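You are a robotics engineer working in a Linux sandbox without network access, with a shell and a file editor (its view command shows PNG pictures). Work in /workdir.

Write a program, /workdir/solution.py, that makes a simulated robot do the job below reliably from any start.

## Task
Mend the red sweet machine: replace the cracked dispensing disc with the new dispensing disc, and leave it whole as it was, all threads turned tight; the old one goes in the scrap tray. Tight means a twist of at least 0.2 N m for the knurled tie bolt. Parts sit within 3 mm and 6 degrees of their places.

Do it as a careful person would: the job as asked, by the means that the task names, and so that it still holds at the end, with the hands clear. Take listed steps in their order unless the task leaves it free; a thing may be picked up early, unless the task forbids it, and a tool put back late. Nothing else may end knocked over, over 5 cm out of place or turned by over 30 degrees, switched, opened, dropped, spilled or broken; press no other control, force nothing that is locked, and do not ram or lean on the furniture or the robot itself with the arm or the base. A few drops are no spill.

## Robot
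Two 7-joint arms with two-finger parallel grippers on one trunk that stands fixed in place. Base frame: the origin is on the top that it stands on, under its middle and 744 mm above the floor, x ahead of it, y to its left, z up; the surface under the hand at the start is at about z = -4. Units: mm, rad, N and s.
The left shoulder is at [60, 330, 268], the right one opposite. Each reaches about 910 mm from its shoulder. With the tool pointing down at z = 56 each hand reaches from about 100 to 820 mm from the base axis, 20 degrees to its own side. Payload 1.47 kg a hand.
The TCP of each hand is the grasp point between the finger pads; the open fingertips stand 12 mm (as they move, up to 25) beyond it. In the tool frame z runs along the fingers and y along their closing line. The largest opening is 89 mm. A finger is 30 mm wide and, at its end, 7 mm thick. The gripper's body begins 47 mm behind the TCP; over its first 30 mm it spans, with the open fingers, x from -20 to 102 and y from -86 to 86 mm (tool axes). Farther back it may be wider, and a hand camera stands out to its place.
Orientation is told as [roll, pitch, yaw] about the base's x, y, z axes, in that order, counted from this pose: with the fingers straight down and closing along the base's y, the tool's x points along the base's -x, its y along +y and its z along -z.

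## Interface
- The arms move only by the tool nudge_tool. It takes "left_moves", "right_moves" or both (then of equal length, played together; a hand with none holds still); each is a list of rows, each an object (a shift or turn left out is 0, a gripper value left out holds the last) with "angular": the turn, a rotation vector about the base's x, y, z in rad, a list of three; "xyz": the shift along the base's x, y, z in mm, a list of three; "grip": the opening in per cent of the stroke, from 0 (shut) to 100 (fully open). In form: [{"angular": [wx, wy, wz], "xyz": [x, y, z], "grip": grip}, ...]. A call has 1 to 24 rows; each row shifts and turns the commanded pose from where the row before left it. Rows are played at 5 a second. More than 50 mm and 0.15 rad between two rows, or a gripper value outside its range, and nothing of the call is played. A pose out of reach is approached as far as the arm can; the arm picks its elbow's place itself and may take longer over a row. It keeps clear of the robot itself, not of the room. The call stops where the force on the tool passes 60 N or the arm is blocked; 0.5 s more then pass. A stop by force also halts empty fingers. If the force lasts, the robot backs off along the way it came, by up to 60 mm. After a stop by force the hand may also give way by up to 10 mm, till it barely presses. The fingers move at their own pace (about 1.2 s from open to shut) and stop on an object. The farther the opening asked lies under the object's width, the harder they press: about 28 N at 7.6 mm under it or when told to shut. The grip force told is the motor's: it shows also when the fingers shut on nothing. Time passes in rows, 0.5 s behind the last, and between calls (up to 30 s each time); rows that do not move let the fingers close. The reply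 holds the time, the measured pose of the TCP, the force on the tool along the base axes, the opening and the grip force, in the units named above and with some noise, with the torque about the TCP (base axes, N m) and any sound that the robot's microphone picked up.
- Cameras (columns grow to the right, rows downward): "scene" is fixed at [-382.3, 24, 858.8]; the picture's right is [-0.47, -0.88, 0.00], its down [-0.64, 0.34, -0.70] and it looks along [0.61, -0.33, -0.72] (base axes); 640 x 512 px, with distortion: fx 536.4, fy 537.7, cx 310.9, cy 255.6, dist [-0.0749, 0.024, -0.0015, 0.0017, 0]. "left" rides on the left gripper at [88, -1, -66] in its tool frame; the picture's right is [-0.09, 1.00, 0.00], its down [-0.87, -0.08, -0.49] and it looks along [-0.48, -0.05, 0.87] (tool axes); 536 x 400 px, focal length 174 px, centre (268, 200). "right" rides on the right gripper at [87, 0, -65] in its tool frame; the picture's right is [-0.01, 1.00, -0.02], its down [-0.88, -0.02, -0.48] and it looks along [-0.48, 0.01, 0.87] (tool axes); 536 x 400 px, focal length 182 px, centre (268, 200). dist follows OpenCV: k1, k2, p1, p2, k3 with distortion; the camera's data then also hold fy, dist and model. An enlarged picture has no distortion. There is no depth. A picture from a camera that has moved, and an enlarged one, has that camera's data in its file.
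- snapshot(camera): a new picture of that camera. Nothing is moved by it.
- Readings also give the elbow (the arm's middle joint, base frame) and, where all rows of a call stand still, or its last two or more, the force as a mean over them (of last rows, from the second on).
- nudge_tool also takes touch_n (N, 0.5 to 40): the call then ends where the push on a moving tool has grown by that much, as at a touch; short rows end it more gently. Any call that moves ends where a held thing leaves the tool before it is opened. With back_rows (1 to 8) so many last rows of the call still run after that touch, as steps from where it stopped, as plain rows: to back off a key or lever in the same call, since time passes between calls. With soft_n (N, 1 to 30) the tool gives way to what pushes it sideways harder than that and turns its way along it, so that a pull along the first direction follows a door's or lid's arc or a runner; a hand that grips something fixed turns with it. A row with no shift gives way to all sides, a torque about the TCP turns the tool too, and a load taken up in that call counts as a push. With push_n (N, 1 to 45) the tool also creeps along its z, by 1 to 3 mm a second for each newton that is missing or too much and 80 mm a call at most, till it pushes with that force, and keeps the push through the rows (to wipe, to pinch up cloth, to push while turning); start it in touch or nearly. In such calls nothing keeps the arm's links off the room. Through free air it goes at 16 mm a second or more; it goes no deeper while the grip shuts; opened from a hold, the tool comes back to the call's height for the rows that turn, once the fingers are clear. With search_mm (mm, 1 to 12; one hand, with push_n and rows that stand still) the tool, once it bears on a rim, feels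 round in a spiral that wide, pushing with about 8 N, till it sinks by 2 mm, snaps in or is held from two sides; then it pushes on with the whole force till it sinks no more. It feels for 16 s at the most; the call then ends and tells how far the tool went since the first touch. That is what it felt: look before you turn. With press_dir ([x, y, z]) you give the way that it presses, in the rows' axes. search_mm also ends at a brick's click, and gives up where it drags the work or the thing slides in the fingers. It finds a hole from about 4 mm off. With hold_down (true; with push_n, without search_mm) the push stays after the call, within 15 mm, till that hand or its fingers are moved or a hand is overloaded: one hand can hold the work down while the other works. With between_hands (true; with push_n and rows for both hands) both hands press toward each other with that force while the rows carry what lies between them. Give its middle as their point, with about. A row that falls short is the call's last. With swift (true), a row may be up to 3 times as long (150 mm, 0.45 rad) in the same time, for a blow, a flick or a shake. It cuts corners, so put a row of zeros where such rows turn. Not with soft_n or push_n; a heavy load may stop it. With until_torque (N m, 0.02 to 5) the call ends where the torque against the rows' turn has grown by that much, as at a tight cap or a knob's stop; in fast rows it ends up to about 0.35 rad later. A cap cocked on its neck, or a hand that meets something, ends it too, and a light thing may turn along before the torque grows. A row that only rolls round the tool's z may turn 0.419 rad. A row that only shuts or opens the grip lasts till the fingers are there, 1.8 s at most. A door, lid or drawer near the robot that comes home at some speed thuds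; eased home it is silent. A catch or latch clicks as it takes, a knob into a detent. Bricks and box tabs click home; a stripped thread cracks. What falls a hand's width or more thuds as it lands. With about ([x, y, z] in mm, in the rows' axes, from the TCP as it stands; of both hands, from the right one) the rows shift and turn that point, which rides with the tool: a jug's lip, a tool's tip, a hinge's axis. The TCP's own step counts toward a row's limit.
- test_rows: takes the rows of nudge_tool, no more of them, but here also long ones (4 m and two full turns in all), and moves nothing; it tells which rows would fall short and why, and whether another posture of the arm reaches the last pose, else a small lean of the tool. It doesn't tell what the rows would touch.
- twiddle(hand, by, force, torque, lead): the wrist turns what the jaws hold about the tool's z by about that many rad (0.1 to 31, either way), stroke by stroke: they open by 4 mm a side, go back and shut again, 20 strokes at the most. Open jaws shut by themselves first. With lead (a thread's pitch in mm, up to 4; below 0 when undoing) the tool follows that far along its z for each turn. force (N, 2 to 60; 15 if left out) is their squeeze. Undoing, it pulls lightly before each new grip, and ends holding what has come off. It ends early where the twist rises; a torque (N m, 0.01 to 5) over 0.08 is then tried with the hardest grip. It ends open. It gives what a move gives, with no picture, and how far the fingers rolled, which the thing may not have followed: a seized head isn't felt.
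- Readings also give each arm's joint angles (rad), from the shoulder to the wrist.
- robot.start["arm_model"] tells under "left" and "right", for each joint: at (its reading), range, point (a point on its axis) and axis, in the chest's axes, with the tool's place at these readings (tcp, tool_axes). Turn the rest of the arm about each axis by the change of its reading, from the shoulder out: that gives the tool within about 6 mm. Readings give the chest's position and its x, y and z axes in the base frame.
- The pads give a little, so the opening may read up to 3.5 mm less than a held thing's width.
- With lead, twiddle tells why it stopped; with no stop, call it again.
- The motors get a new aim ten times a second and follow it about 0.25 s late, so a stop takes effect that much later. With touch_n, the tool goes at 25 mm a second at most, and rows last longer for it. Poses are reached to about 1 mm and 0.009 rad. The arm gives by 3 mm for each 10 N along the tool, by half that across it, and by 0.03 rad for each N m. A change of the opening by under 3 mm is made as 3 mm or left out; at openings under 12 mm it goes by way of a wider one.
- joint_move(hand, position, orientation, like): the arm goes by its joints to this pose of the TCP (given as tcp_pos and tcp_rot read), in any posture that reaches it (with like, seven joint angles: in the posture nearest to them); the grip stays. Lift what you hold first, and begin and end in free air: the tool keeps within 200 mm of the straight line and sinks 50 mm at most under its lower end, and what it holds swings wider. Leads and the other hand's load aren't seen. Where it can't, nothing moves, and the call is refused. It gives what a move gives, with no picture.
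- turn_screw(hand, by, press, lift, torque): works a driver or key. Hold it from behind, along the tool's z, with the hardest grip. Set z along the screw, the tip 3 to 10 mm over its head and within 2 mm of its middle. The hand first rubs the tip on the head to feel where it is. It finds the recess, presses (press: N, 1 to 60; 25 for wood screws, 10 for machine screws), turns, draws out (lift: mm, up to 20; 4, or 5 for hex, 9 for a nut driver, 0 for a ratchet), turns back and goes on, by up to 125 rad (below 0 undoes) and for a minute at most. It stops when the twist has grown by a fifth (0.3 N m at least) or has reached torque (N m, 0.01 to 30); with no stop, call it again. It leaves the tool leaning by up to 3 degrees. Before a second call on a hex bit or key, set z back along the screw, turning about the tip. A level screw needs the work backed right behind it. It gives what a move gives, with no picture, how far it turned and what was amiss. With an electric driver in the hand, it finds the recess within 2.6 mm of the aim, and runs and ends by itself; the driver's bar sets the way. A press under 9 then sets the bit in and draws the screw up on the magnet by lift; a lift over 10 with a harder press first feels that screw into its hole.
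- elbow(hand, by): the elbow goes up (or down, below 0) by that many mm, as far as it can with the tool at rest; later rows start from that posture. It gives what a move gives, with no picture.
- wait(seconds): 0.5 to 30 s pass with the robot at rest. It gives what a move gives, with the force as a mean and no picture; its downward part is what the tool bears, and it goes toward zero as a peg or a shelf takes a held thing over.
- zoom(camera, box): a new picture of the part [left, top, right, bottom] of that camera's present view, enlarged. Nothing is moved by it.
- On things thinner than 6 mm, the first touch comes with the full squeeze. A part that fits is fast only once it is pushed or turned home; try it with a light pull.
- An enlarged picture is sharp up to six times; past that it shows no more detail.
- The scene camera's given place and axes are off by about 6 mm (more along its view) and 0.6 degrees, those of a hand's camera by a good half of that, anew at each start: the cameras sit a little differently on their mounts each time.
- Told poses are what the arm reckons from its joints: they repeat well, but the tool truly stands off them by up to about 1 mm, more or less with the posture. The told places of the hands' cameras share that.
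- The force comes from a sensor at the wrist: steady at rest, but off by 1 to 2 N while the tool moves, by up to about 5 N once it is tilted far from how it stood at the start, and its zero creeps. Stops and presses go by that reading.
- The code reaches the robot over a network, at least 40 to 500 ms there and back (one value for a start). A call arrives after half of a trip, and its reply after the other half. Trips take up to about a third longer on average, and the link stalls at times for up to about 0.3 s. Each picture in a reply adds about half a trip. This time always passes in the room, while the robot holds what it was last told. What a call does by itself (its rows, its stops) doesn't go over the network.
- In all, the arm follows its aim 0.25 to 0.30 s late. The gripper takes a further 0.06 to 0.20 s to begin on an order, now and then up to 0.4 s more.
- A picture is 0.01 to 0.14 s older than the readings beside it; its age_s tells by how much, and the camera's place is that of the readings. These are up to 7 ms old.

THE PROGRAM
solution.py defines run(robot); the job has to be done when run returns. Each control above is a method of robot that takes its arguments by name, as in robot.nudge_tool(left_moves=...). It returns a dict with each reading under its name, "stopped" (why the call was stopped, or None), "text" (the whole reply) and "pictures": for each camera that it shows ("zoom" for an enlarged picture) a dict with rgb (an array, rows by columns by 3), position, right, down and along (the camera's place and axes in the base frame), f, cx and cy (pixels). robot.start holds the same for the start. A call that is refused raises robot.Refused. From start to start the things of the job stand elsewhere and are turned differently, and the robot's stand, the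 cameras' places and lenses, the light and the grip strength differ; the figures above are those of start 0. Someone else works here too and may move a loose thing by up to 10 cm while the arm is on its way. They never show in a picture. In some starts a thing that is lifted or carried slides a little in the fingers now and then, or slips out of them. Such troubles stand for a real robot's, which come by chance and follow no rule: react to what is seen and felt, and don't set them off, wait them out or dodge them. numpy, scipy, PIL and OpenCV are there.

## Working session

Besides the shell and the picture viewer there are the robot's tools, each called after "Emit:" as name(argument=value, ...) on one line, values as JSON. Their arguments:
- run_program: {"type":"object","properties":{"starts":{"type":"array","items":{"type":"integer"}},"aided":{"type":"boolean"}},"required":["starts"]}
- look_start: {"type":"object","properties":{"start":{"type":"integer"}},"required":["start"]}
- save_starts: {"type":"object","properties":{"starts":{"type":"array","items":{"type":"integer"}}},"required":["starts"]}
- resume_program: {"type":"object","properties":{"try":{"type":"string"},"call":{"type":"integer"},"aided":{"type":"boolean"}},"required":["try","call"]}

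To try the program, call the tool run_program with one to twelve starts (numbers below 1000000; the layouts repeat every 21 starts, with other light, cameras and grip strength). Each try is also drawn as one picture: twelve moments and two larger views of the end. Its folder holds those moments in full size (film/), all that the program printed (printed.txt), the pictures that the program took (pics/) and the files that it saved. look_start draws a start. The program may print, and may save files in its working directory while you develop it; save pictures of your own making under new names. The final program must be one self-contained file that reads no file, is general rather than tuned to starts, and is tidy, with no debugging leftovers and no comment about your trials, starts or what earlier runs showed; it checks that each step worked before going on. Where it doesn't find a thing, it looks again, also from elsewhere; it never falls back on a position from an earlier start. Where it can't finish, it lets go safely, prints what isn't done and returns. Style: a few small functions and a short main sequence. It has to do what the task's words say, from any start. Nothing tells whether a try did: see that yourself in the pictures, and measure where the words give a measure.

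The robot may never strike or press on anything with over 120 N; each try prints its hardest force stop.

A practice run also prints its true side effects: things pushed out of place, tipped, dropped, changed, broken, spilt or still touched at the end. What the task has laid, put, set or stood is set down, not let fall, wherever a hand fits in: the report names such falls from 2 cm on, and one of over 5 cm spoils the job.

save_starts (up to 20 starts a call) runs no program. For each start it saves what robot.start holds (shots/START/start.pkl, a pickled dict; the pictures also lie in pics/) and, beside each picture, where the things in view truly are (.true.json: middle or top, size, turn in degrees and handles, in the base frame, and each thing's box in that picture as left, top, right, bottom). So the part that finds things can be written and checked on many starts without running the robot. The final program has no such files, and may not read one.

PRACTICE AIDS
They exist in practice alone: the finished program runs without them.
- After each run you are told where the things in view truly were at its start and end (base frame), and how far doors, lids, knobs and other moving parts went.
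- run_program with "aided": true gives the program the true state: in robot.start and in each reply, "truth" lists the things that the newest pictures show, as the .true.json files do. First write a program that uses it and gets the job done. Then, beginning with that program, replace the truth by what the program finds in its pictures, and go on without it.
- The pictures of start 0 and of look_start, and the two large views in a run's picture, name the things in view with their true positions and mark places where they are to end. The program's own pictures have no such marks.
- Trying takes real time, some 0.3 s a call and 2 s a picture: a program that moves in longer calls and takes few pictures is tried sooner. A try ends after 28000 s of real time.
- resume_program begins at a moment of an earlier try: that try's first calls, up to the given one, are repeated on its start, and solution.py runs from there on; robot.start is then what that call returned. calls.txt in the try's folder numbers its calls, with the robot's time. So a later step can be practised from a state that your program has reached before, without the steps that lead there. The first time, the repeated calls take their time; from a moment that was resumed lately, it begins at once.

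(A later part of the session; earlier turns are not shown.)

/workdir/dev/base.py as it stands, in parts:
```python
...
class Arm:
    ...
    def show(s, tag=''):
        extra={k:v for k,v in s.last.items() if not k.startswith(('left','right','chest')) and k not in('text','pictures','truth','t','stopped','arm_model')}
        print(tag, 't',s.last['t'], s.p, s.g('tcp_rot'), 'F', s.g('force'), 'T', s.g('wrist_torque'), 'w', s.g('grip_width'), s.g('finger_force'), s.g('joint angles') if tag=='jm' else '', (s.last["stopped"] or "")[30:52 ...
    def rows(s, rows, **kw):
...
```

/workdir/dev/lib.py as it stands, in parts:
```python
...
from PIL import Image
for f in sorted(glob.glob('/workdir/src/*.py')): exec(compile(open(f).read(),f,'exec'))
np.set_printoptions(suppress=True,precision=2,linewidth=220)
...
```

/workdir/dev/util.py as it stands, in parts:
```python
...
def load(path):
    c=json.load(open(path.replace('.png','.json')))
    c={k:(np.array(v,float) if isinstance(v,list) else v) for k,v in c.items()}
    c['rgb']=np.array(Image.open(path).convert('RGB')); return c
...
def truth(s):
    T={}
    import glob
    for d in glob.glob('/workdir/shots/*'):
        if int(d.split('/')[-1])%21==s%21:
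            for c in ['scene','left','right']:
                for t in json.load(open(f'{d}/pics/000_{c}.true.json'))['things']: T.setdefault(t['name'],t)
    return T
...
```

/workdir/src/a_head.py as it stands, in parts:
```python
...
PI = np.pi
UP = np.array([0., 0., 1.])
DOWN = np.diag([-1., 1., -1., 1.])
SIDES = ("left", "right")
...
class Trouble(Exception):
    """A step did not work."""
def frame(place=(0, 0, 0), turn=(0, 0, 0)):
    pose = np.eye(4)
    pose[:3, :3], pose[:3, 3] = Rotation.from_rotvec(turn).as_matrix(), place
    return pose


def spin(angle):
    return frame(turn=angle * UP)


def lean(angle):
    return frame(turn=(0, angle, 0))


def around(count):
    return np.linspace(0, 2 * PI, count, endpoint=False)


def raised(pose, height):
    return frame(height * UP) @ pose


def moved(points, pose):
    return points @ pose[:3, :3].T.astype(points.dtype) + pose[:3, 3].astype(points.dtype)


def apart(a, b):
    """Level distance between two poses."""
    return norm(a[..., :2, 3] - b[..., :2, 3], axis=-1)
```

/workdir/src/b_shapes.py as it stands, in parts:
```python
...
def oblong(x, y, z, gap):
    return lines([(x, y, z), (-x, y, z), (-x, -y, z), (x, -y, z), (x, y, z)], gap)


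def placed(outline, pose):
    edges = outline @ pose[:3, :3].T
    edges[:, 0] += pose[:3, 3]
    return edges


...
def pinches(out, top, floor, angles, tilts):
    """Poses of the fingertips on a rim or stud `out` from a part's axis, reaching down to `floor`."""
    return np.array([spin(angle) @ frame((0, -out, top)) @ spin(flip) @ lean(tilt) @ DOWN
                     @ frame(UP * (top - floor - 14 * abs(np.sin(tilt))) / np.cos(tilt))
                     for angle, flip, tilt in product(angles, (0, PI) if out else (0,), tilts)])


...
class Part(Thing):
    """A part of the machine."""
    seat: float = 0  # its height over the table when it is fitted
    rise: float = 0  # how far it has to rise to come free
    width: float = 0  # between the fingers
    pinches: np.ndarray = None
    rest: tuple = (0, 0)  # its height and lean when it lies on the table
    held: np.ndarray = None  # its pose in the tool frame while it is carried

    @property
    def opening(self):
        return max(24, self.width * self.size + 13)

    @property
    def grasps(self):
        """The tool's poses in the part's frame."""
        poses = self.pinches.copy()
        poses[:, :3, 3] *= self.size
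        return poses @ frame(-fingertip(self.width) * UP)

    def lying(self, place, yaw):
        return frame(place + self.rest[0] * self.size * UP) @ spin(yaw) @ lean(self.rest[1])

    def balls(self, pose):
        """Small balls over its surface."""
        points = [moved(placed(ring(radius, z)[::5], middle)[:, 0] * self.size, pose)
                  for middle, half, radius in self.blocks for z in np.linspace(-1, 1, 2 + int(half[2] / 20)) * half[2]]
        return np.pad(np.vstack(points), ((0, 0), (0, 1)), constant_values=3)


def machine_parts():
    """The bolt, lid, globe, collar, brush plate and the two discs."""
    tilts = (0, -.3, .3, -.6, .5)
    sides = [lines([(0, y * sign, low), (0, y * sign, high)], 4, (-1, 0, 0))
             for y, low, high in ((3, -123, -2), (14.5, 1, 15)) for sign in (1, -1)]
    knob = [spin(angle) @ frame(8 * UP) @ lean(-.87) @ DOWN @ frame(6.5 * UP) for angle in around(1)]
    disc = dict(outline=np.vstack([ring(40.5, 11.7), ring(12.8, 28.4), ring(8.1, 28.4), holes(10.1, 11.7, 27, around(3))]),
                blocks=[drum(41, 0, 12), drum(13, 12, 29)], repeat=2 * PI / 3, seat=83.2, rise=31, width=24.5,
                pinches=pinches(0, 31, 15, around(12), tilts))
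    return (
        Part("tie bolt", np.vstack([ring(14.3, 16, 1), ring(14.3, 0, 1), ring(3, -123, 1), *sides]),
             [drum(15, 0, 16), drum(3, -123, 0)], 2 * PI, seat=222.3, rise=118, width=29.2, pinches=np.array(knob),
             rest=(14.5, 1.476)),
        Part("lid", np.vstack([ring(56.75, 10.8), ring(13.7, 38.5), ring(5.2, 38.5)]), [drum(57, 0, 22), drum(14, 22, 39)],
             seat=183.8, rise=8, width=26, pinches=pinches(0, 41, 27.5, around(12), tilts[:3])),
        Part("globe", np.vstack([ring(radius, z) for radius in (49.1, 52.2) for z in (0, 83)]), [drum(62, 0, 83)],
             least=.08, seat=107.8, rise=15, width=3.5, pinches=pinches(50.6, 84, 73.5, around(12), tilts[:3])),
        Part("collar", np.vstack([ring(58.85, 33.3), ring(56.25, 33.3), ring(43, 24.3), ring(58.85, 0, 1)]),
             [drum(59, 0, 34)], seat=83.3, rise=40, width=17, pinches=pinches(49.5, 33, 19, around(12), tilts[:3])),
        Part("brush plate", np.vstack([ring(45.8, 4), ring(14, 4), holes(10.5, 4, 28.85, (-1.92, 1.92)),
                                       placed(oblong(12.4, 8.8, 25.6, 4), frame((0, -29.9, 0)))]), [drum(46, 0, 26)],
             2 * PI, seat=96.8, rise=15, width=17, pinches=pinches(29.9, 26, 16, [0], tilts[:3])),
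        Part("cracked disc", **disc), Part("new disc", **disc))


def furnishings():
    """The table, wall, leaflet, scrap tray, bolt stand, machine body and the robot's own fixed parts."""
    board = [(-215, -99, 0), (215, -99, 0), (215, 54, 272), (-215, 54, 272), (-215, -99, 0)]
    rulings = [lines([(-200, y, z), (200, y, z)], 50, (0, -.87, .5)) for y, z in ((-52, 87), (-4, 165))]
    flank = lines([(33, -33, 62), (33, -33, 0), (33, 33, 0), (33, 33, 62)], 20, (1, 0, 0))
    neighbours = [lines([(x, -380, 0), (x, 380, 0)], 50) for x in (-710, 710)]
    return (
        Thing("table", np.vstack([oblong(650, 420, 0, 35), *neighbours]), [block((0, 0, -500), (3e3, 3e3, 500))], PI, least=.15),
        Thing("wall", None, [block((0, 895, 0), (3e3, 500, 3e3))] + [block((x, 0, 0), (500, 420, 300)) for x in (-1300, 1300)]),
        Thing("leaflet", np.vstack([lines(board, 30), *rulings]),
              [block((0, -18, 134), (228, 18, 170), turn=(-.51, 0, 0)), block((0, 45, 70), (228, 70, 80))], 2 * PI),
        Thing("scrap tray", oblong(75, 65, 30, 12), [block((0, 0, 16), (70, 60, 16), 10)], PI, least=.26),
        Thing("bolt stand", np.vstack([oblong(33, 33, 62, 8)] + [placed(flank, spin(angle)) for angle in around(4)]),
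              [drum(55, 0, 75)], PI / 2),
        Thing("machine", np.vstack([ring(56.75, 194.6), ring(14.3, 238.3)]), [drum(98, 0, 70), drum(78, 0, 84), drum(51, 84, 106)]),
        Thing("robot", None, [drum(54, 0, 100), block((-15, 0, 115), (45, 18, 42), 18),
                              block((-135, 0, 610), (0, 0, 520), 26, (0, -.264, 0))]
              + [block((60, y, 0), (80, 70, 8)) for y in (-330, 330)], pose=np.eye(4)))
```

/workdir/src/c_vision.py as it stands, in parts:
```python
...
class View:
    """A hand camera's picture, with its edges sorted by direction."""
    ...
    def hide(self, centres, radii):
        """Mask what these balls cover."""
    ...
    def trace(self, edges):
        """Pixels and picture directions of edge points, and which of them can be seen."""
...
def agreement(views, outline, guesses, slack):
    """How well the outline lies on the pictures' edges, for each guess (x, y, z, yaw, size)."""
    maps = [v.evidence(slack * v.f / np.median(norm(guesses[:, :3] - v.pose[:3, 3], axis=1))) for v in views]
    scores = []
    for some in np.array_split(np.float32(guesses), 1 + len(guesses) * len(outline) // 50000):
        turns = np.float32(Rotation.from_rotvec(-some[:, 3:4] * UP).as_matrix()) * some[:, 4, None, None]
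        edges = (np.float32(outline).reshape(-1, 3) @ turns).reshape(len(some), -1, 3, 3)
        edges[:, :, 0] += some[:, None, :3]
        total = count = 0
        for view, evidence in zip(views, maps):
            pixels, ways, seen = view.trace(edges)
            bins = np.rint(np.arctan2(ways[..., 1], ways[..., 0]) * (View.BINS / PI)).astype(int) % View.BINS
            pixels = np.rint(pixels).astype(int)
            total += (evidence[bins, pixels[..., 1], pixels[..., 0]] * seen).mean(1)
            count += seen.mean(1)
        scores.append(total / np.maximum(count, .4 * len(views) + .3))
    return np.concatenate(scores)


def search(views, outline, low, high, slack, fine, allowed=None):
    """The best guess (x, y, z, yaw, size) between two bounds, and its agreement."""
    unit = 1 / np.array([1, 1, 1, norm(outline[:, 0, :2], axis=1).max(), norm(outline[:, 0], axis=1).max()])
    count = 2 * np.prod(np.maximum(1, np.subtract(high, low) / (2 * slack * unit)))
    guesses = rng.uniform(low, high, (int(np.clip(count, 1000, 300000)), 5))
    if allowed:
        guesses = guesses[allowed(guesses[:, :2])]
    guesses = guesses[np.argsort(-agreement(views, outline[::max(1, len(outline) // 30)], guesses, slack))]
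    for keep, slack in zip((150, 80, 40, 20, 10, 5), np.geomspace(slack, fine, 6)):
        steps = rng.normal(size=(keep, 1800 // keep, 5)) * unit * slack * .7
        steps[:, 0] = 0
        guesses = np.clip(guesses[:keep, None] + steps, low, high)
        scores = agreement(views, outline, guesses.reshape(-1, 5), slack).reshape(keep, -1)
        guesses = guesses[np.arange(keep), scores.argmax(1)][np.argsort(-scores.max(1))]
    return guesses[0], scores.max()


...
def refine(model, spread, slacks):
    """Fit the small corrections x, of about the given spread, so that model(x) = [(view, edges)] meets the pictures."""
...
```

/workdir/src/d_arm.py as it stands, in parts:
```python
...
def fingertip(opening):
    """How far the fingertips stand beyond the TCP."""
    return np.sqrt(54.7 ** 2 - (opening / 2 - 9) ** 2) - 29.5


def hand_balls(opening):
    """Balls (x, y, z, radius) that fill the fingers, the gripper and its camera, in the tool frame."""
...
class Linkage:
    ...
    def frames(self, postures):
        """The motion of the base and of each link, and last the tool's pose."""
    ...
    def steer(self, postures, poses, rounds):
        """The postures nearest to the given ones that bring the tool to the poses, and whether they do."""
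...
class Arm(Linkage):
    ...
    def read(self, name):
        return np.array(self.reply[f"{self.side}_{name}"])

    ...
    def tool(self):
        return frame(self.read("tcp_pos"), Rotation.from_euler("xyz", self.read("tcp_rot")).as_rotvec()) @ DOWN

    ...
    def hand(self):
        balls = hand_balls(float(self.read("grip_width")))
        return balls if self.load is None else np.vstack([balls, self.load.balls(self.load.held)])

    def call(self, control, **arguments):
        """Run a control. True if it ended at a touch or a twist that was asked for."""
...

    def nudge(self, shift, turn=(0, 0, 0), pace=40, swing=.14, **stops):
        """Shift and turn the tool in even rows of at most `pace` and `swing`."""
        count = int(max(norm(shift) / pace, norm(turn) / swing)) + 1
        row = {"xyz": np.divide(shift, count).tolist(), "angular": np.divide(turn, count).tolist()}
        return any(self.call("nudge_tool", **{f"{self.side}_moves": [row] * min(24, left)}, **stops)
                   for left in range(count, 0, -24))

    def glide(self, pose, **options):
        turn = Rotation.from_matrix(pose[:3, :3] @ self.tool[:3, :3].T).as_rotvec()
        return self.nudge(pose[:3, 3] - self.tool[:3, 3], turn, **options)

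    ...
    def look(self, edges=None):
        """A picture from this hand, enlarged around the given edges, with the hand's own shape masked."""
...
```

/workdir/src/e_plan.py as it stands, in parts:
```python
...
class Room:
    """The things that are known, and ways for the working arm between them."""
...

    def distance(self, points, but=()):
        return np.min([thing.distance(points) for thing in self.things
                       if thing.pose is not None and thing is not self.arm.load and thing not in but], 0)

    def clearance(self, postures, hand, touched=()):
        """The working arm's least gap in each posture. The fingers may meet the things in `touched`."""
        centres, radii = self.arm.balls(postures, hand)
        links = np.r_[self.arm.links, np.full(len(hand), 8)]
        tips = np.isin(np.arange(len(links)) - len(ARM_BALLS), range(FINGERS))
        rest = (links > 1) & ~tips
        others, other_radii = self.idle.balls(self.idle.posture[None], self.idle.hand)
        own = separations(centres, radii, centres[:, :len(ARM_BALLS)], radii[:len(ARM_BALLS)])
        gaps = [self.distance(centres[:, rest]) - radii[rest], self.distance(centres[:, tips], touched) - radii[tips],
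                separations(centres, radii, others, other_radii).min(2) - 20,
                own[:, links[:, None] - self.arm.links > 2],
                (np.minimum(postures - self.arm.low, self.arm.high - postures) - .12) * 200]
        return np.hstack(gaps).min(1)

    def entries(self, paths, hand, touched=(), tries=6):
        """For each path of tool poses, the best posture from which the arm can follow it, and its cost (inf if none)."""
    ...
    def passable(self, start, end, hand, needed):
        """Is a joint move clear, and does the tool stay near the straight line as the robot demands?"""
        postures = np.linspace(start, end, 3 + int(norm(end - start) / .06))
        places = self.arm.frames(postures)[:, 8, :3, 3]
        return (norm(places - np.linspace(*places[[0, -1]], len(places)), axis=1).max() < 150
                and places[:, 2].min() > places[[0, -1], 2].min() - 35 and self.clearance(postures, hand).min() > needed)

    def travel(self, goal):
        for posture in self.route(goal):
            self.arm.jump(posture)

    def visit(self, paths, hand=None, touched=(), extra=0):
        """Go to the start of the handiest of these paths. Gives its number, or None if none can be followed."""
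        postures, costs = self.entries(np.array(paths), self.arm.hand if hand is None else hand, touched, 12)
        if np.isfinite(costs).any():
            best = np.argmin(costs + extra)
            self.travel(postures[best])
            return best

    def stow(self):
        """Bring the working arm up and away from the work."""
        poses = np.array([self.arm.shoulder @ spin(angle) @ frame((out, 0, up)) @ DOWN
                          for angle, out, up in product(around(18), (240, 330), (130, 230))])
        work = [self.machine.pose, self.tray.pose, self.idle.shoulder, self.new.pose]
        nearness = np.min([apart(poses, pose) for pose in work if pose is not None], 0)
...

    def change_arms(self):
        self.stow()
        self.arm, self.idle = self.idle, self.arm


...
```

```bash
cd /workdir; python3 - <<'E'
import re
def sub(f,a,b):
    s=open(f).read(); assert a in s,(f,a); open(f,'w').write(s.replace(a,b))
sub('src/e_plan.py',"        tips = np.isin(np.arange(len(links)) - len(ARM_BALLS), range(FINGERS))\n","        tips = (links == 8) & ~np.isin(np.arange(len(links)) - len(ARM_BALLS), range(FINGERS, HAND))\n")
sub('src/e_plan.py',"The fingers may meet the things in `touched`","Fingers and load may meet the things in `touched`")
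sub('src/c_vision.py',"allowed(guesses[:, :2])","allowed(guesses)")
sub('src/c_vision.py',".4 * len(views) + .3",".3 * len(views) + .3")
sub('src/b_shapes.py',"tilts = (0, -.3, .3, -.6, .5)","tilts = (0, -.3, .3, -.55, .55, .75)")
sub('src/b_shapes.py',"knob = [spin(angle) @ frame(8 * UP) @ lean(-.87) @ DOWN @ frame(6.5 * UP) for angle in around(1)]","knob = frame(8 * UP) @ lean(-.87) @ DOWN @ frame(6.5 * UP)")
sub('src/b_shapes.py',"pinches=np.array(knob)","pinches=knob[None]")
sub('src/b_shapes.py',"width=17, pinches=pinches(49.5, 33, 19, around(12), tilts[:3])","width=17,\n             pinches=pinches(49.5, 33, 19, (-2.3, -1.9, -1.5, 1.5, 1.9, 2.3), tilts[:3])")
sub('src/b_shapes.py',"    held: np.ndarray = None","    yaw: float = 0  # how it was turned in the machine\n    lost: bool = False\n    held: np.ndarray = None")
sub('src/a_head.py','def apart(','def yaw_of(pose):\n    return np.arctan2(-pose[0, 1], pose[1, 1])\n\n\ndef apart(')
sub('src/e_plan.py',"    def distance(self, points, but","""    def home(self, part):
        return raised(self.machine.pose, part.seat * part.size) @ spin(part.yaw)

    def fitted(self, part):
        return apart(part.pose, self.machine.pose) < 30

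    def pile(self, pose):
        \"\"\"The table and what stands on it at this place.\"\"\"
        loose = self.machine, self.tray, *self.parts
        return [self.table] + [thing for thing in loose if thing.pose is not None and apart(thing.pose, pose) < 50]

    def edge_gap(self, places):
        \"\"\"How far places are inside the table's edges.\"\"\"
        return (TABLE - abs(moved(places, inv(self.table.pose))[:, :2])).min(1)

    def distance(self, points, but""")
sub('src/a_head.py','rng = ','TABLE = np.array([650, 420])  # half its length and depth\nrng = ')
sub('src/b_shapes.py','oblong(650, 420, 0, 35)','oblong(*TABLE, 0, 35)')
E
cat > dev/ed.py <<'E'
import glob
def sub(a,b,n=1):
    hits=[f for f in sorted(glob.glob('/workdir/src/*.py')) if a in open(f).read()]
    c=sum(open(f).read().count(a) for f in hits); assert c==n or (n==0 and c),(c,a)
    for f in hits: s=open(f).read(); open(f,'w').write(s.replace(a,b))
def func(name,new):
    import re
    for f in sorted(glob.glob('/workdir/src/*.py')):
        s=open(f).read(); m=re.search(r'^( *)def '+name+r'\(.*?\n(?=\n+(?:\1)?[^ \n]|\n*\Z)',s,re.S|re.M)
        if m: open(f,'w').write(s[:m.start()]+(new.strip('\n')+'\n'+s[m.end():] if new else s[m.end():].lstrip('\n'))); return
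    raise KeyError(name)
E
cat > src/f_find.py <<'E'
# ---------------------------------------------------------------- finding things

def look_around(room):
    """Pictures all round from both hands, by rolling the wrists where they stand."""
    for _ in SIDES:
        arm, start = room.arm, room.arm.posture
        rolls = (start[6] + around(4)[1:] + PI) % (2 * PI) - PI
        room.views.append(arm.look())
        for roll in sorted(np.clip(rolls, -2.8, 2.8), key=lambda roll: -roll * start[6]):
            if room.passable(arm.posture, np.r_[start[:6], roll], arm.hand, -20):
                arm.jump(np.r_[start[:6], roll])
                room.views.append(arm.look())
        room.arm, room.idle = room.idle, room.arm


def vantages(place, distances, tilts, yaws=around(12)):
    """Tool poses that point at a place, each as a path of one step."""
    return np.array([[frame(place) @ spin(yaw) @ lean(tilt) @ DOWN @ frame(-distance * UP)]
                     for distance, tilt, yaw in product(distances, tilts, yaws)])


def find_table(room):
    def bears_robot(guesses):
        feet = (np.array([0, 60 + 330j, 60 - 330j]) - guesses[:, :2] @ [[1], [1j]]) * np.exp(-1j * guesses[:, 3:4])
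        return ((abs(feet.real) < TABLE[0] - 25) & (abs(feet.imag) < TABLE[1] - 25)).all(1)

    for _ in range(3):
        look_around(room)
        best, score = search(room.views, room.table.outline, (-750, -750, -5, 0, 1), (750, 750, -5, PI, 1), 14, 5, bears_robot)
        if score > room.table.least:
            room.table.pose = frame(best[:3]) @ spin(best[3])
            return
        for arm in room.arm, room.idle:
            arm.nudge(30 * UP, (0, .2, 0))
    raise Trouble("the table's edges were not found")


def find_on_table(room, thing, views, slack):
    """Search the free part of the table for a thing of unknown size."""
    def free(guesses):
        return (room.edge_gap(guesses[:, :3]) > 30) & (room.distance(guesses[:, :3] + 8 * UP, [room.table]) > 12)

    middle, reach = room.table.pose[:3, 3], (780, 780, 6)
    best, score = search(views, thing.outline, (*middle - reach, 0, .93), (*middle + reach, thing.repeat, 1.07), slack, 3, free)
    if score > thing.least * (1 if len(views) > 2 else 1.4):
        thing.pose, thing.size = frame(best[:3]) @ spin(best[3]), best[4]


def survey(room):
    """Find the table, the wall behind it and everything that stands on it."""
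    find_table(room)
    sought = {room.machine: 8, room.leaflet: 16, room.new: 5, room.tray: 8, room.stand: 6}
    for thing, slack in sought.items():
        find_on_table(room, thing, room.views, slack)
    laid_out = [thing.pose for thing in (room.machine, room.new, room.stand) if thing.pose is not None]
    room.wall.pose = room.table.pose @ spin(PI * (sum((inv(room.table.pose) @ pose)[1, 3] for pose in laid_out) > 0))
    zones = [room.table.pose @ frame((x, y, 0)) for x, y in product((-400, 0, 400), (-200, 200))]
    for zone in sorted(zones, key=lambda zone: -apart(zone, room.arm.tool) - apart(zone, room.idle.tool)):
        missing = [thing for thing in sought if thing.pose is None]
        if missing and apart(zone, room.idle.shoulder) < apart(zone, room.arm.shoulder):
            room.arm, room.idle = room.idle, room.arm
        if missing and room.visit(vantages(zone[:3, 3], (430, 520), (0, .3, .6))) is not None:
            room.views.append(room.arm.look())
            for thing in missing:
                find_on_table(room, thing, room.views[-1:], sought[thing])
    for thing in room.machine, room.new, room.tray:
        if thing.pose is None:
            raise Trouble(f"the {thing.name} was not found")
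    stack_up(room)


def stack_up(room):
    """Take the parts' sizes and places, and the table's height, from the whole machine's."""
    for part in room.parts:
        part.size = room.machine.size
        if part is not room.new:
            part.pose = room.home(part)
    for thing in room.table, room.tray, room.new:
        thing.pose[2, 3] = room.machine.pose[2, 3]


def calibrate(room, thing, height, size_spread=1e-4):
    """See a thing from several sides, and fit its place together with how the camera really sits."""
    arm, views = room.arm, []
    first = yaw_of(arm.tool)
    for turn, distance, tilt in ((0, 190, .1), (1.3, 110, .45), (2.6, 130, -.1), (3.8, 80, .4), (5, 130, 0)):
        poses = vantages(thing.pose[:3, 3] + height * UP, [distance], (tilt, tilt + .15), first + turn + np.linspace(-.5, .5, 5))
        if room.visit(poses) is not None:
            views.append(arm.look(thing.edges()))
    if len(views) < 3:
        raise Trouble(f"the {thing.name} cannot be seen from enough sides")
    guess = np.r_[thing.pose[:3, 3], yaw_of(thing.pose), thing.size]
    reach = np.array([15, 15, 12, .2, size_spread])
    guess, score = search(views, thing.outline, guess - reach, guess + reach, 5, 3)

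    def model(x):
        edges = placed(thing.outline * (guess[4] + x[4]), frame(guess[:3] + x[:3]) @ spin(guess[3] + x[3]))
        return [(view, placed(edges, view.pose @ inv(view.pose @ frame(x[5:8], x[8:])))) for view in views]

    x = refine(model, np.array([9, 9, 9, .1, size_spread] + [3] * 3 + [.006] * 3), (16, 12, 8, 5, 3, 2))
    if score < thing.least:
        raise Trouble(f"the {thing.name} is not where it was")
    thing.pose, thing.size = frame(guess[:3] + x[:3]) @ spin((guess[3] + x[3]) * bool(thing.repeat)), guess[4] + x[4]
    arm.camera_fix = frame(x[5:8], x[8:])


def measure(room, thing, reach=10, twist=.25):
    """Look closely at a thing where it is thought to be, and correct its pose. False if it isn't there."""
    view, edges = room.arm.look(thing.edges()), thing.edges(frame(-thing.pose[:3, 3]) @ thing.pose)
    guess, reach = np.r_[thing.pose[:3, 3], 0, 1], np.array([reach, reach, 5, twist * bool(thing.repeat), 0])
    best, score = search([view], edges, guess - reach, guess + reach, 2, .8)
    if score < thing.least:
        return False
    x = refine(lambda x: [(view, placed(edges, frame(best[:3] + x[:3]) @ spin(best[3] + x[3])))],
               np.array([2, 2, 2, .05 * bool(thing.repeat)]), (4, 3, 2))
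    thing.pose = frame(best[:3] + x[:3]) @ spin(best[3] + x[3]) @ frame(-guess[:3]) @ thing.pose
    return True


def inspect(room, thing, **options):
    """Go over a thing and measure it."""
    top = thing.edges()[:, 0]
    middle = np.r_[top[:, :2].mean(0), top[:, 2].max()]
    return room.visit(vantages(middle, (110, 160), (.1, .4, .7))) is not None and measure(room, thing, **options)


def find_again(room, part):
    """Search the table for a part that has slipped or been moved, from one side after another."""
    def free(guesses):
        return room.distance(guesses[:, :3] + 8 * UP, (room.table, room.tray, room.machine, part)) > 0

    last, lying = part.pose, part.edges(part.lying(0 * UP, 0))
    middle = np.r_[last[:2, 3], room.table.pose[2, 3]]
    for attempt, reach in enumerate((170, 170, 300, 500, 700)):
        part.pose = last
        if room.fitted(part) and attempt < 2 and inspect(room, part, reach=20, twist=part.repeat / 2):
            break
        room.visit(vantages(middle, (280, 360), (0, .25, .5), attempt * 2.5 + np.linspace(-1, 1, 5)))
        best, score = search([room.arm.look()], lying, (*middle - (reach, reach, 0), 0, 1),
                             (*middle + (reach, reach, 4), part.repeat, 1), 5, 2, free)
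        part.pose = part.lying(best[:3], best[3] if part.repeat else yaw_of(last))
        if score > part.least * .7 and inspect(room, part):
            break
    else:
        raise Trouble(f"the {part.name} is lost")
    part.lost = False


def measure_held(arm):
    """See how the carried part really sits between the fingers."""
    part = arm.load
    view, edges = arm.look(part.edges(arm.tool @ part.held)), part.edges(part.held)

    def slid(x):
        return frame((x[0], 0, x[1] + 20)) @ lean(x[2]) @ frame(-20 * UP)

    x = refine(lambda x: [(view, placed(edges, arm.tool @ slid(x)))], np.array([1, 1, .02]), (14, 10, 6, 4, 2))
    part.held = slid(x) @ part.held


E
cat > src/g_work.py <<'E'
# ---------------------------------------------------------------- moving parts

def parking(room, part, toward=None):
    """Poses for a part on bare table, roomy and near the machine."""
    grid = np.array([(x, y, 0.) for x, y in product(range(-640, 640, 20), range(-400, 401, 20))])
    spots, busy = moved(grid, room.table.pose), np.ones(len(grid))
    for view in room.views:
        pixels, _, seen = view.trace(np.stack([spots, 0 * spots + UP, 0 * spots + UP], 1))
        clutter = cv2.blur(view.strength + (view.rgb.min(2) > 235) * np.float32(.05), (41, 41))
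        busy = np.where(seen, np.minimum(busy, clutter[tuple(pixels.astype(int).T[::-1])]), busy)
    outs = [norm(spots[:, :2] - arm.shoulder[:2, 3], axis=1) for arm in (room.arm, room.idle)]
    gap = np.min([room.distance(spots + 12 * UP, (room.table, part)), room.edge_gap(spots) - 15, outs[1] - 110], 0)
    costs = (norm(spots - (room.machine.pose if toward is None else toward)[:3, 3], axis=1) + 4 * np.maximum(0, 125 - gap)
             + 2 * np.maximum(0, abs(outs[0] - 430) - 150) + 3000 * np.minimum(busy, .1))
    costs[gap < 80], chosen = np.inf, []
    while len(chosen) < 10 and np.isfinite(costs).any():
        chosen.append(spots[costs.argmin()])
        costs[norm(spots - chosen[-1], axis=1) < 70] = np.inf
    centred = frame((55 * (part is room.bolt), 0, 0)) @ part.lying(0 * UP, 0)
    return [(frame(spot) @ spin(yaw) @ centred, rank * .25) for rank, spot in enumerate(chosen) for yaw in around(8) + rank]


def descents(part, poses):
    """The upright paths by which the tool comes down to these poses."""
    heights = np.linspace(max(115, part.rise * part.size + 22), 0, 5)
    return np.stack([raised(poses, height) for height in heights], 1)


def loaded_hand(part, grasp):
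    return np.vstack([hand_balls(part.opening), part.balls(inv(grasp))])


def best_goal(room, part, grasp, goals):
    """Of the (pose, cost) goals, the handiest for this grasp: its cost, its pose and the posture above it."""
    poses, extra = map(np.array, zip(*goals))
    postures, costs = room.entries(descents(part, poses @ grasp), loaded_hand(part, grasp), room.pile(poses[0]) + [part])
    best = np.argmin(costs + extra)
    return costs[best] + extra[best], poses[best], postures[best]


def plan_move(room, part, goals):
    """A grasp that suits both ends: (posture above the part, its turn, grasp, goal, posture above the goal) or None."""
    turns = np.array([spin(angle) for angle in around(18 if part is room.bolt and room.fitted(part) else 1)])
    picks, plans = [], []
    for grasp in part.grasps:
        postures, costs = room.entries(descents(part, part.pose @ turns @ grasp), loaded_hand(part, grasp), room.pile(part.pose), 16)
        picks += [(cost + 4 * np.arccos(-grasp[2, 2].clip(-1, 1)), posture, turn, grasp)
                  for cost, posture, turn in zip(costs, postures, turns) if cost < np.inf]
    for cost, posture, turn, grasp in sorted(picks, key=lambda pick: pick[0]):
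        more, goal, above = best_goal(room, part, grasp, goals)
        if more < np.inf:
            plans.append((cost + more, posture, turn, grasp, goal, above))
        if len(plans) * len(goals) > 150:
            break
    return min(plans, key=lambda plan: plan[0])[1:] if plans else None


def pick(room, part, grasp):
    """From above a part: go down, take it and lift it."""
    arm, over, pose = room.arm, room.arm.tool[2, 3], part.pose @ grasp
    arm.glide(raised(pose, 22), opening=part.opening)
    if arm.glide(pose, pace=4, touch_n=4):
        if arm.tool[2, 3] > pose[2, 3] + 3.5:
            raise Trouble(f"the fingers met something above the {part.name}")
        arm.nudge(2 * UP)
    arm.grip(0)
    if abs(arm.read("grip_width") - part.width * part.size) > 2.9:
        raise Trouble(f"the fingers did not close on the {part.name}")
    part.held, arm.load = inv(arm.tool) @ part.pose, part
    part.held[1, 3] = inv(grasp)[1, 3]
    arm.nudge((over - arm.tool[2, 3]) * UP, pace=14)


def let_go(room, pose):
    """Open, note where the part now is, and rise."""
    arm, part = room.arm, room.arm.load
    arm.grip(part.opening)
    part.pose = pose
    arm.nudge(115 * UP, pace=30)


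def lay_down(room, goal):
    arm, part = room.arm, room.arm.load
    arm.glide(raised(goal, 14) @ inv(part.held), pace=30)
    if not arm.nudge(-26 * UP, pace=3, touch_n=3):
        raise Trouble(f"nothing was felt under the {part.name}")
    let_go(room, goal)


def seat(room, goal):
    """Lower the carried part into the machine by touch, feeling around where it lands too high."""
    arm, part = room.arm, room.arm.load
    measure_held(arm)
    pose = goal @ inv(part.held)
    arm.glide(raised(pose, part.rise * part.size + 6), pace=30)
    for k in range(14):
        aim = pose[:2, 3] + .9 * np.sqrt(k) * np.array([np.cos(2.4 * k), np.sin(2.4 * k)])
        arm.nudge(np.r_[aim - arm.tool[:2, 3], 0])
        arm.nudge((pose[2, 3] - 4 - arm.tool[2, 3]) * UP, pace=3, touch_n=3.5)
        if arm.tool[2, 3] < pose[2, 3] + 2.5:
            return let_go(room, goal)
        arm.nudge(4 * UP)
    raise Trouble(f"the {part.name} does not go into its seat")


def confirm(room, part, **options):
    """Measure a part from where the hand is. A fitted part also tells where the machine stands."""
    if not measure(room, part, **options):
        part.lost = True
        raise Trouble(f"the {part.name} is not where it should be")
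    if room.fitted(part):
        play = .2 if part in (room.old, room.new, room.plate) else 3
        off = part.pose[:2, 3] - room.machine.pose[:2, 3]
        for thing in room.pile(room.machine.pose)[1:]:
            if thing is not part:
                thing.pose[:2, 3] += off * max(0, 1 - play / (norm(off) + 1e-9))


def recover(room, part):
    """After a mishap: put down what is still held, and get the hand clear."""
    arm = room.arm
    holding = arm.load and arm.read("grip_width") > part.width * .4
    if arm.load and not holding:
        fell = arm.tool @ part.held
        part.pose, part.lost = part.lying(np.r_[fell[:2, 3], room.table.pose[2, 3]], yaw_of(fell)), True
        if room.fitted(part):
            part.pose = room.home(part)
    if not holding:
        arm.grip(part.opening)
    for _ in range(4):
        if room.clearance(arm.posture[None], arm.hand)[0] < 15:
            arm.nudge(45 * UP, pace=15)
    if holding:
        cost, goal, above = best_goal(room, part, inv(part.held), parking(room, part))
        if cost == np.inf:
            raise Trouble(f"there is nowhere to put the {part.name}")
        room.travel(above)
        lay_down(room, goal)


def attempt_move(room, part, targets):
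    """One go at bringing a part to one of targets(). True once it is there."""
    if part.lost:
        find_again(room, part)
    plan = plan_move(room, part, targets())
    if not plan:
        room.change_arms()
        plan = plan_move(room, part, targets())
    direct = bool(plan)
    plan = plan or plan_move(room, part, parking(room, part, targets()[0][0]))
    if not plan:
        return False
    if room.arm.camera_fix is None:
        calibrate(room, part, part.outline[:, 0, 2].max())
        return False
    posture, turn, grasp, goal, above = plan
    part.pose = part.pose @ turn
    room.travel(posture)
    confirm(room, part)
    pick(room, part, grasp)
    room.travel(above)
    if apart(goal, room.machine.pose) > 30:
        lay_down(room, goal)
        confirm(room, part)
        return direct
    seat(room, goal)
    confirm(room, part)
    return abs(part.pose[2, 3] - goal[2, 3]) < 2.8 and (part is room.bolt or abs(yaw_of(inv(goal) @ part.pose)) < .07)


def move(room, part, targets):
    for _ in range(8):
        try:
            if attempt_move(room, part, targets):
                return
        except Trouble as trouble:
            print(f"Trying again: {trouble}.")
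            recover(room, part)
    raise Trouble(f"the {part.name} could not be moved")


def take_off(room, part):
    move(room, part, lambda: parking(room, part))


def fit(room, part):
    turns = around(18 if part is room.bolt else 3 if part is room.new else 1)
    height = THREAD * (part is room.bolt)
    move(room, part, lambda: [(raised(room.home(part), height) @ spin(turn), 0) for turn in turns])


def scrap(room, part):
    move(room, part, lambda: [(room.tray.pose @ frame((x, 0, 4)) @ spin(yaw), abs(x) / 15)
                              for x, yaw in product((0, -15, 15), around(18))])


def note_turn(room, part, *alike):
    """See how a part is turned in the machine; the others are to be turned like it."""
    if not any(inspect(room, part, twist=part.repeat / 2) for _ in range(2)):
        find_again(room, part)
    for each in part, *alike:
        each.yaw = yaw_of(part.pose)
        if room.fitted(each):
            each.pose = frame(each.pose[:3, 3]) @ spin(each.yaw)


# ---------------------------------------------------------------- the thread

THREAD = 5.5  # how far the bolt is screwed in; its pitch is 1 mm


def reach_knob(room, sense):
    """Put the open fingers around the knob from above. Gives the turn that one stroke can make."""
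    arm, bolt = room.arm, room.bolt
    grasp = frame((fingertip(bolt.width) + 2.5) * UP) @ DOWN
    for stroke in sense * np.array([5.8, 4.5, 3, 1.5]):
        turns = [spin(yaw) for yaw in around(24)]
        paths = [[raised(bolt.pose @ turn @ grasp, height) for height in (100, 50)]
                 + [bolt.pose @ turn @ spin(roll) @ grasp for roll in np.linspace(0, stroke, 14)] for turn in turns]
        chosen = room.visit(paths, hand_balls(bolt.opening), room.pile(bolt.pose))
        if chosen is not None:
            confirm(room, room.lid)
            bolt.pose[:2, 3] = room.lid.pose[:2, 3]
            pose = bolt.pose @ turns[chosen] @ grasp
            arm.glide(raised(pose, 22), opening=bolt.opening)
            if arm.glide(pose, pace=4, touch_n=4):
                raise Trouble("the fingers met something above the knob")
            return stroke
    raise Trouble("the knob is out of reach")


def unscrew(room):
    """Turn the bolt out, stroke by stroke, till a light pull meets nothing."""
    arm, bolt = room.arm, room.bolt
    stroke = reach_knob(room, 1)
    start = arm.tool
    for turned in np.arange(stroke, 20 * PI, stroke):
        arm.grip(0)
        arm.nudge(stroke / (2 * PI) * UP, stroke * UP, swing=.41)
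        if turned > 7 * PI:
            arm.nudge(2.5 * UP)
        pull = arm.read("force")[2]
        if turned > 7 * PI:
            arm.nudge(-2.5 * UP)
        arm.grip(bolt.opening)
        if turned > 7 * PI and pull > arm.read("force")[2] - 2.5:
            bolt.pose = raised(bolt.pose, THREAD)
            return arm.nudge(60 * UP)
        arm.nudge(0 * UP, -stroke * UP, swing=.41)
        arm.glide(raised(start, min(THREAD, turned / (2 * PI))))
    raise Trouble("the tie bolt does not come loose")


def tighten(room):
    """Screw the bolt in under a light push, then twist it tight."""
    arm, bolt = room.arm, room.bolt
    stroke = reach_knob(room, -1)
    start = arm.tool
    for turned in np.arange(-stroke, 20 * PI, -stroke):
        slack = arm.read("wrist_torque")[2]
        arm.grip(0)
        if arm.nudge(0 * UP, stroke * UP, swing=.3 if turned < 8 * PI else .12, push_n=3, until_torque=.3):
            twist = arm.read("wrist_torque")[2] - slack
            arm.grip(bolt.opening)
            return arm.nudge(100 * UP)
        arm.grip(bolt.opening)
        arm.nudge(0 * UP, -stroke * UP, swing=.41)
        arm.glide(raised(start, -min(THREAD, turned / (2 * PI))))
    raise Trouble("the tie bolt does not get tight")


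E
cat > src/h_main.py <<'E'
# ---------------------------------------------------------------- the job

def get_ready(room):
    """Leave the work to the nearer arm, and measure the machine with its camera."""
    survey(room)
    work = np.array([room.machine.pose, room.machine.pose, room.new.pose, room.tray.pose])
    if apart(work, room.arm.shoulder).sum() < apart(work, room.idle.shoulder).sum():
        room.arm, room.idle = room.idle, room.arm
    room.change_arms()
    calibrate(room, room.machine, 230, .05)
    stack_up(room)


def mend(room):
    get_ready(room)
    unscrew(room)
    for part in room.bolt, room.lid, room.globe:
        take_off(room, part)
    note_turn(room, room.plate, room.collar)
    for part in room.collar, room.plate:
        take_off(room, part)
    note_turn(room, room.old, room.new)
    scrap(room, room.old)
    for part in room.new, room.plate, room.collar, room.globe, room.lid, room.bolt:
        fit(room, part)
    tighten(room)
    room.stow()


def run(robot):
    room = Room(robot)
    try:
        mend(room)
    except Trouble as trouble:
        print(f"The job is not finished: {trouble}.")
E
python3 - <<'E'
import sys; sys.path.insert(0,'dev')
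from ed import *
sub("pace=40, swing=.14, **stops)","pace=40, swing=.14, opening=None, **stops)")
sub("""        return any(self.call(""","""        if opening:
            row["grip"] = opening / .89
        return any(self.call(""")
E
cat > dev/mock.py <<'E'
"""kinematic dry run of the plan on the surveyed layouts"""
exec(open('/workdir/dev/lib.py').read())
import pickle,os,traceback
cv2.setNumThreads(1)
class Fake:
    class Refused(Exception): pass
    def __init__(s,start): s.start=start
def setq(a,q):
    T=a.frames(q[None])[0,8]; a.reply=dict(a.reply); k=a.side
    a.reply.update({k+'_joint angles':q,k+'_tcp_pos':T[:3,3],k+'_tcp_rot':Rotation.from_matrix((T@DOWN)[:3,:3]).as_euler('xyz')})
ST={}
def jump(a,q): ST['jumps']+=1; ST['path']+=abs(q-a.posture).max(); setq(a,q)
def nudge(a,shift,turn=(0,0,0),pace=40,swing=.14,opening=None,**st):
    if opening: a.reply[a.side+'_grip_width']=opening
    hit=st.get('touch_n') and a.load is not None
    if hit and abs(shift[2]+26)<1e-6: shift=-14*UP
    T=a.tool; q=a.posture[None]
    for k in np.linspace(0,1,3+int(norm(turn)*4)):
        P=frame(turn=np.multiply(turn,k))@T; P[:3,3]=T[:3,3]+np.multiply(shift,k); q,ok=a.steer(q,P,4)
    if not ok[0] or (q<a.low).any() or (q>a.high).any(): ST['log']+=' !LIMIT'
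    setq(a,q[0]); return bool(hit or 'until_torque' in st)
def grip(a,w):
    a.load=None; a.reply[a.side+'_grip_width']=w or ST['part'].width*ST['part'].size
Arm.jump,Arm.nudge,Arm.grip=jump,nudge,grip
Arm.look=lambda a,e=None:ST['V'][0]
def measure(room,thing,*a,**k): ST['part']=thing; return True
def measure_held(*a): return True
def calibrate(room,thing,*a,**k): room.arm.camera_fix=np.eye(4); ST['log']+=' cal'
_pick=pick
def pick(room,part,grasp,*a):
    ST['part']=part; ST['log']+=' %s:%s%d'%(room.arm.side[0].upper(),part.name.split()[0][:3],round(np.degrees(np.arcsin(grasp[2,0])))); _pick(room,part,grasp,*a)
_rk=reach_knob
def reach_knob(*a):
    r=_rk(*a); ST['log']+=' knob%.1f'%r; return r
_survey=survey
def look_around(room):
    for c in util.survey(ST['s'])[0]:
        if c['cam']=='scene': continue
        v=View(c); l=c['read']; k=c['cam']; T=frame(l[k+'_tcp_pos'],Rotation.from_euler('xyz',l[k+'_tcp_rot']).as_rotvec())@DOWN
        f=hand_balls(89)[:IN_SIGHT]; v.hide(moved(f[:,:3],T),f[:,3]); room.views.append(v)
    ST['V']=room.views
def survey(room):
    f=f"/tmp/W{ST['s']}.pkl"
    if os.path.exists(f):
        look_around(room)
        for t in room.things: t.pose,t.size=pickle.load(open(f,'rb'))[t.name]
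    else:
        v=Room.visit; Room.visit=lambda *a,**k:None
        try: _survey(room)
        finally: Room.visit=v
        pickle.dump({t.name:(t.pose,t.size) for t in room.things},open(f,'wb'))
    T={**util.truth(ST['s']),**util.survey(ST['s'])[1]}
    for t,n in((room.machine,'sweet machine lid'),(room.new,'new dispensing disc'),(room.tray,'gum scrap'),(room.leaflet,'leaflet'),(room.stand,'bolt stand')):
        if t.pose is None: ST['log']+=' NO-'+t.name
        elif n in T and norm(t.pose[:2,3]-(T[n].get('centre') or T[n]['top'])[:2])>14: ST['log']+=' BAD-'+t.name
if __name__=='__main__':
  for s in map(int,sys.argv[1:]):
    ST.update(s=s,jumps=0,path=0,log=''); t=time.time(); room=Room(Fake(util.survey(s)[2][0]))
    try: mend(room)
    except Trouble as e: ST['log']+=' FAIL '+str(e)
    print(s,ST['log'],'| jumps',ST['jumps'],'rad',round(ST['path']),'cpu',round(time.time()-t),flush=True)
E
cat > dev/both.sh <<'E'
export OMP_NUM_THREADS=1 OPENBLAS_NUM_THREADS=1
f=$1; shift; printf '%s\n' "$@" | xargs -P2 -n1 python3 $f 2>&1 | sort -n -s -k1,1 | cut -c1-330
E
export OMP_NUM_THREADS=1 OPENBLAS_NUM_THREADS=1; bash dev/both.sh dev/mock.py 52 42
```

```text
Trying again: no clear way was found for the arm.
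42  cal knob5.8 R:tie-50 R:lid0 R:glo0 R:col0 R:bru17 R:cra17 R:new32 R:bru17 R:col0 R:glo0 R:lid0 R:tie-50 knob-5.8 | jumps 34 rad 36 cpu 48
52  cal knob5.8 L:tie-50 L:lid0 L:glo0 L:col0 FAIL no clear way was found for the arm | jumps 12 rad 16 cpu 39
```

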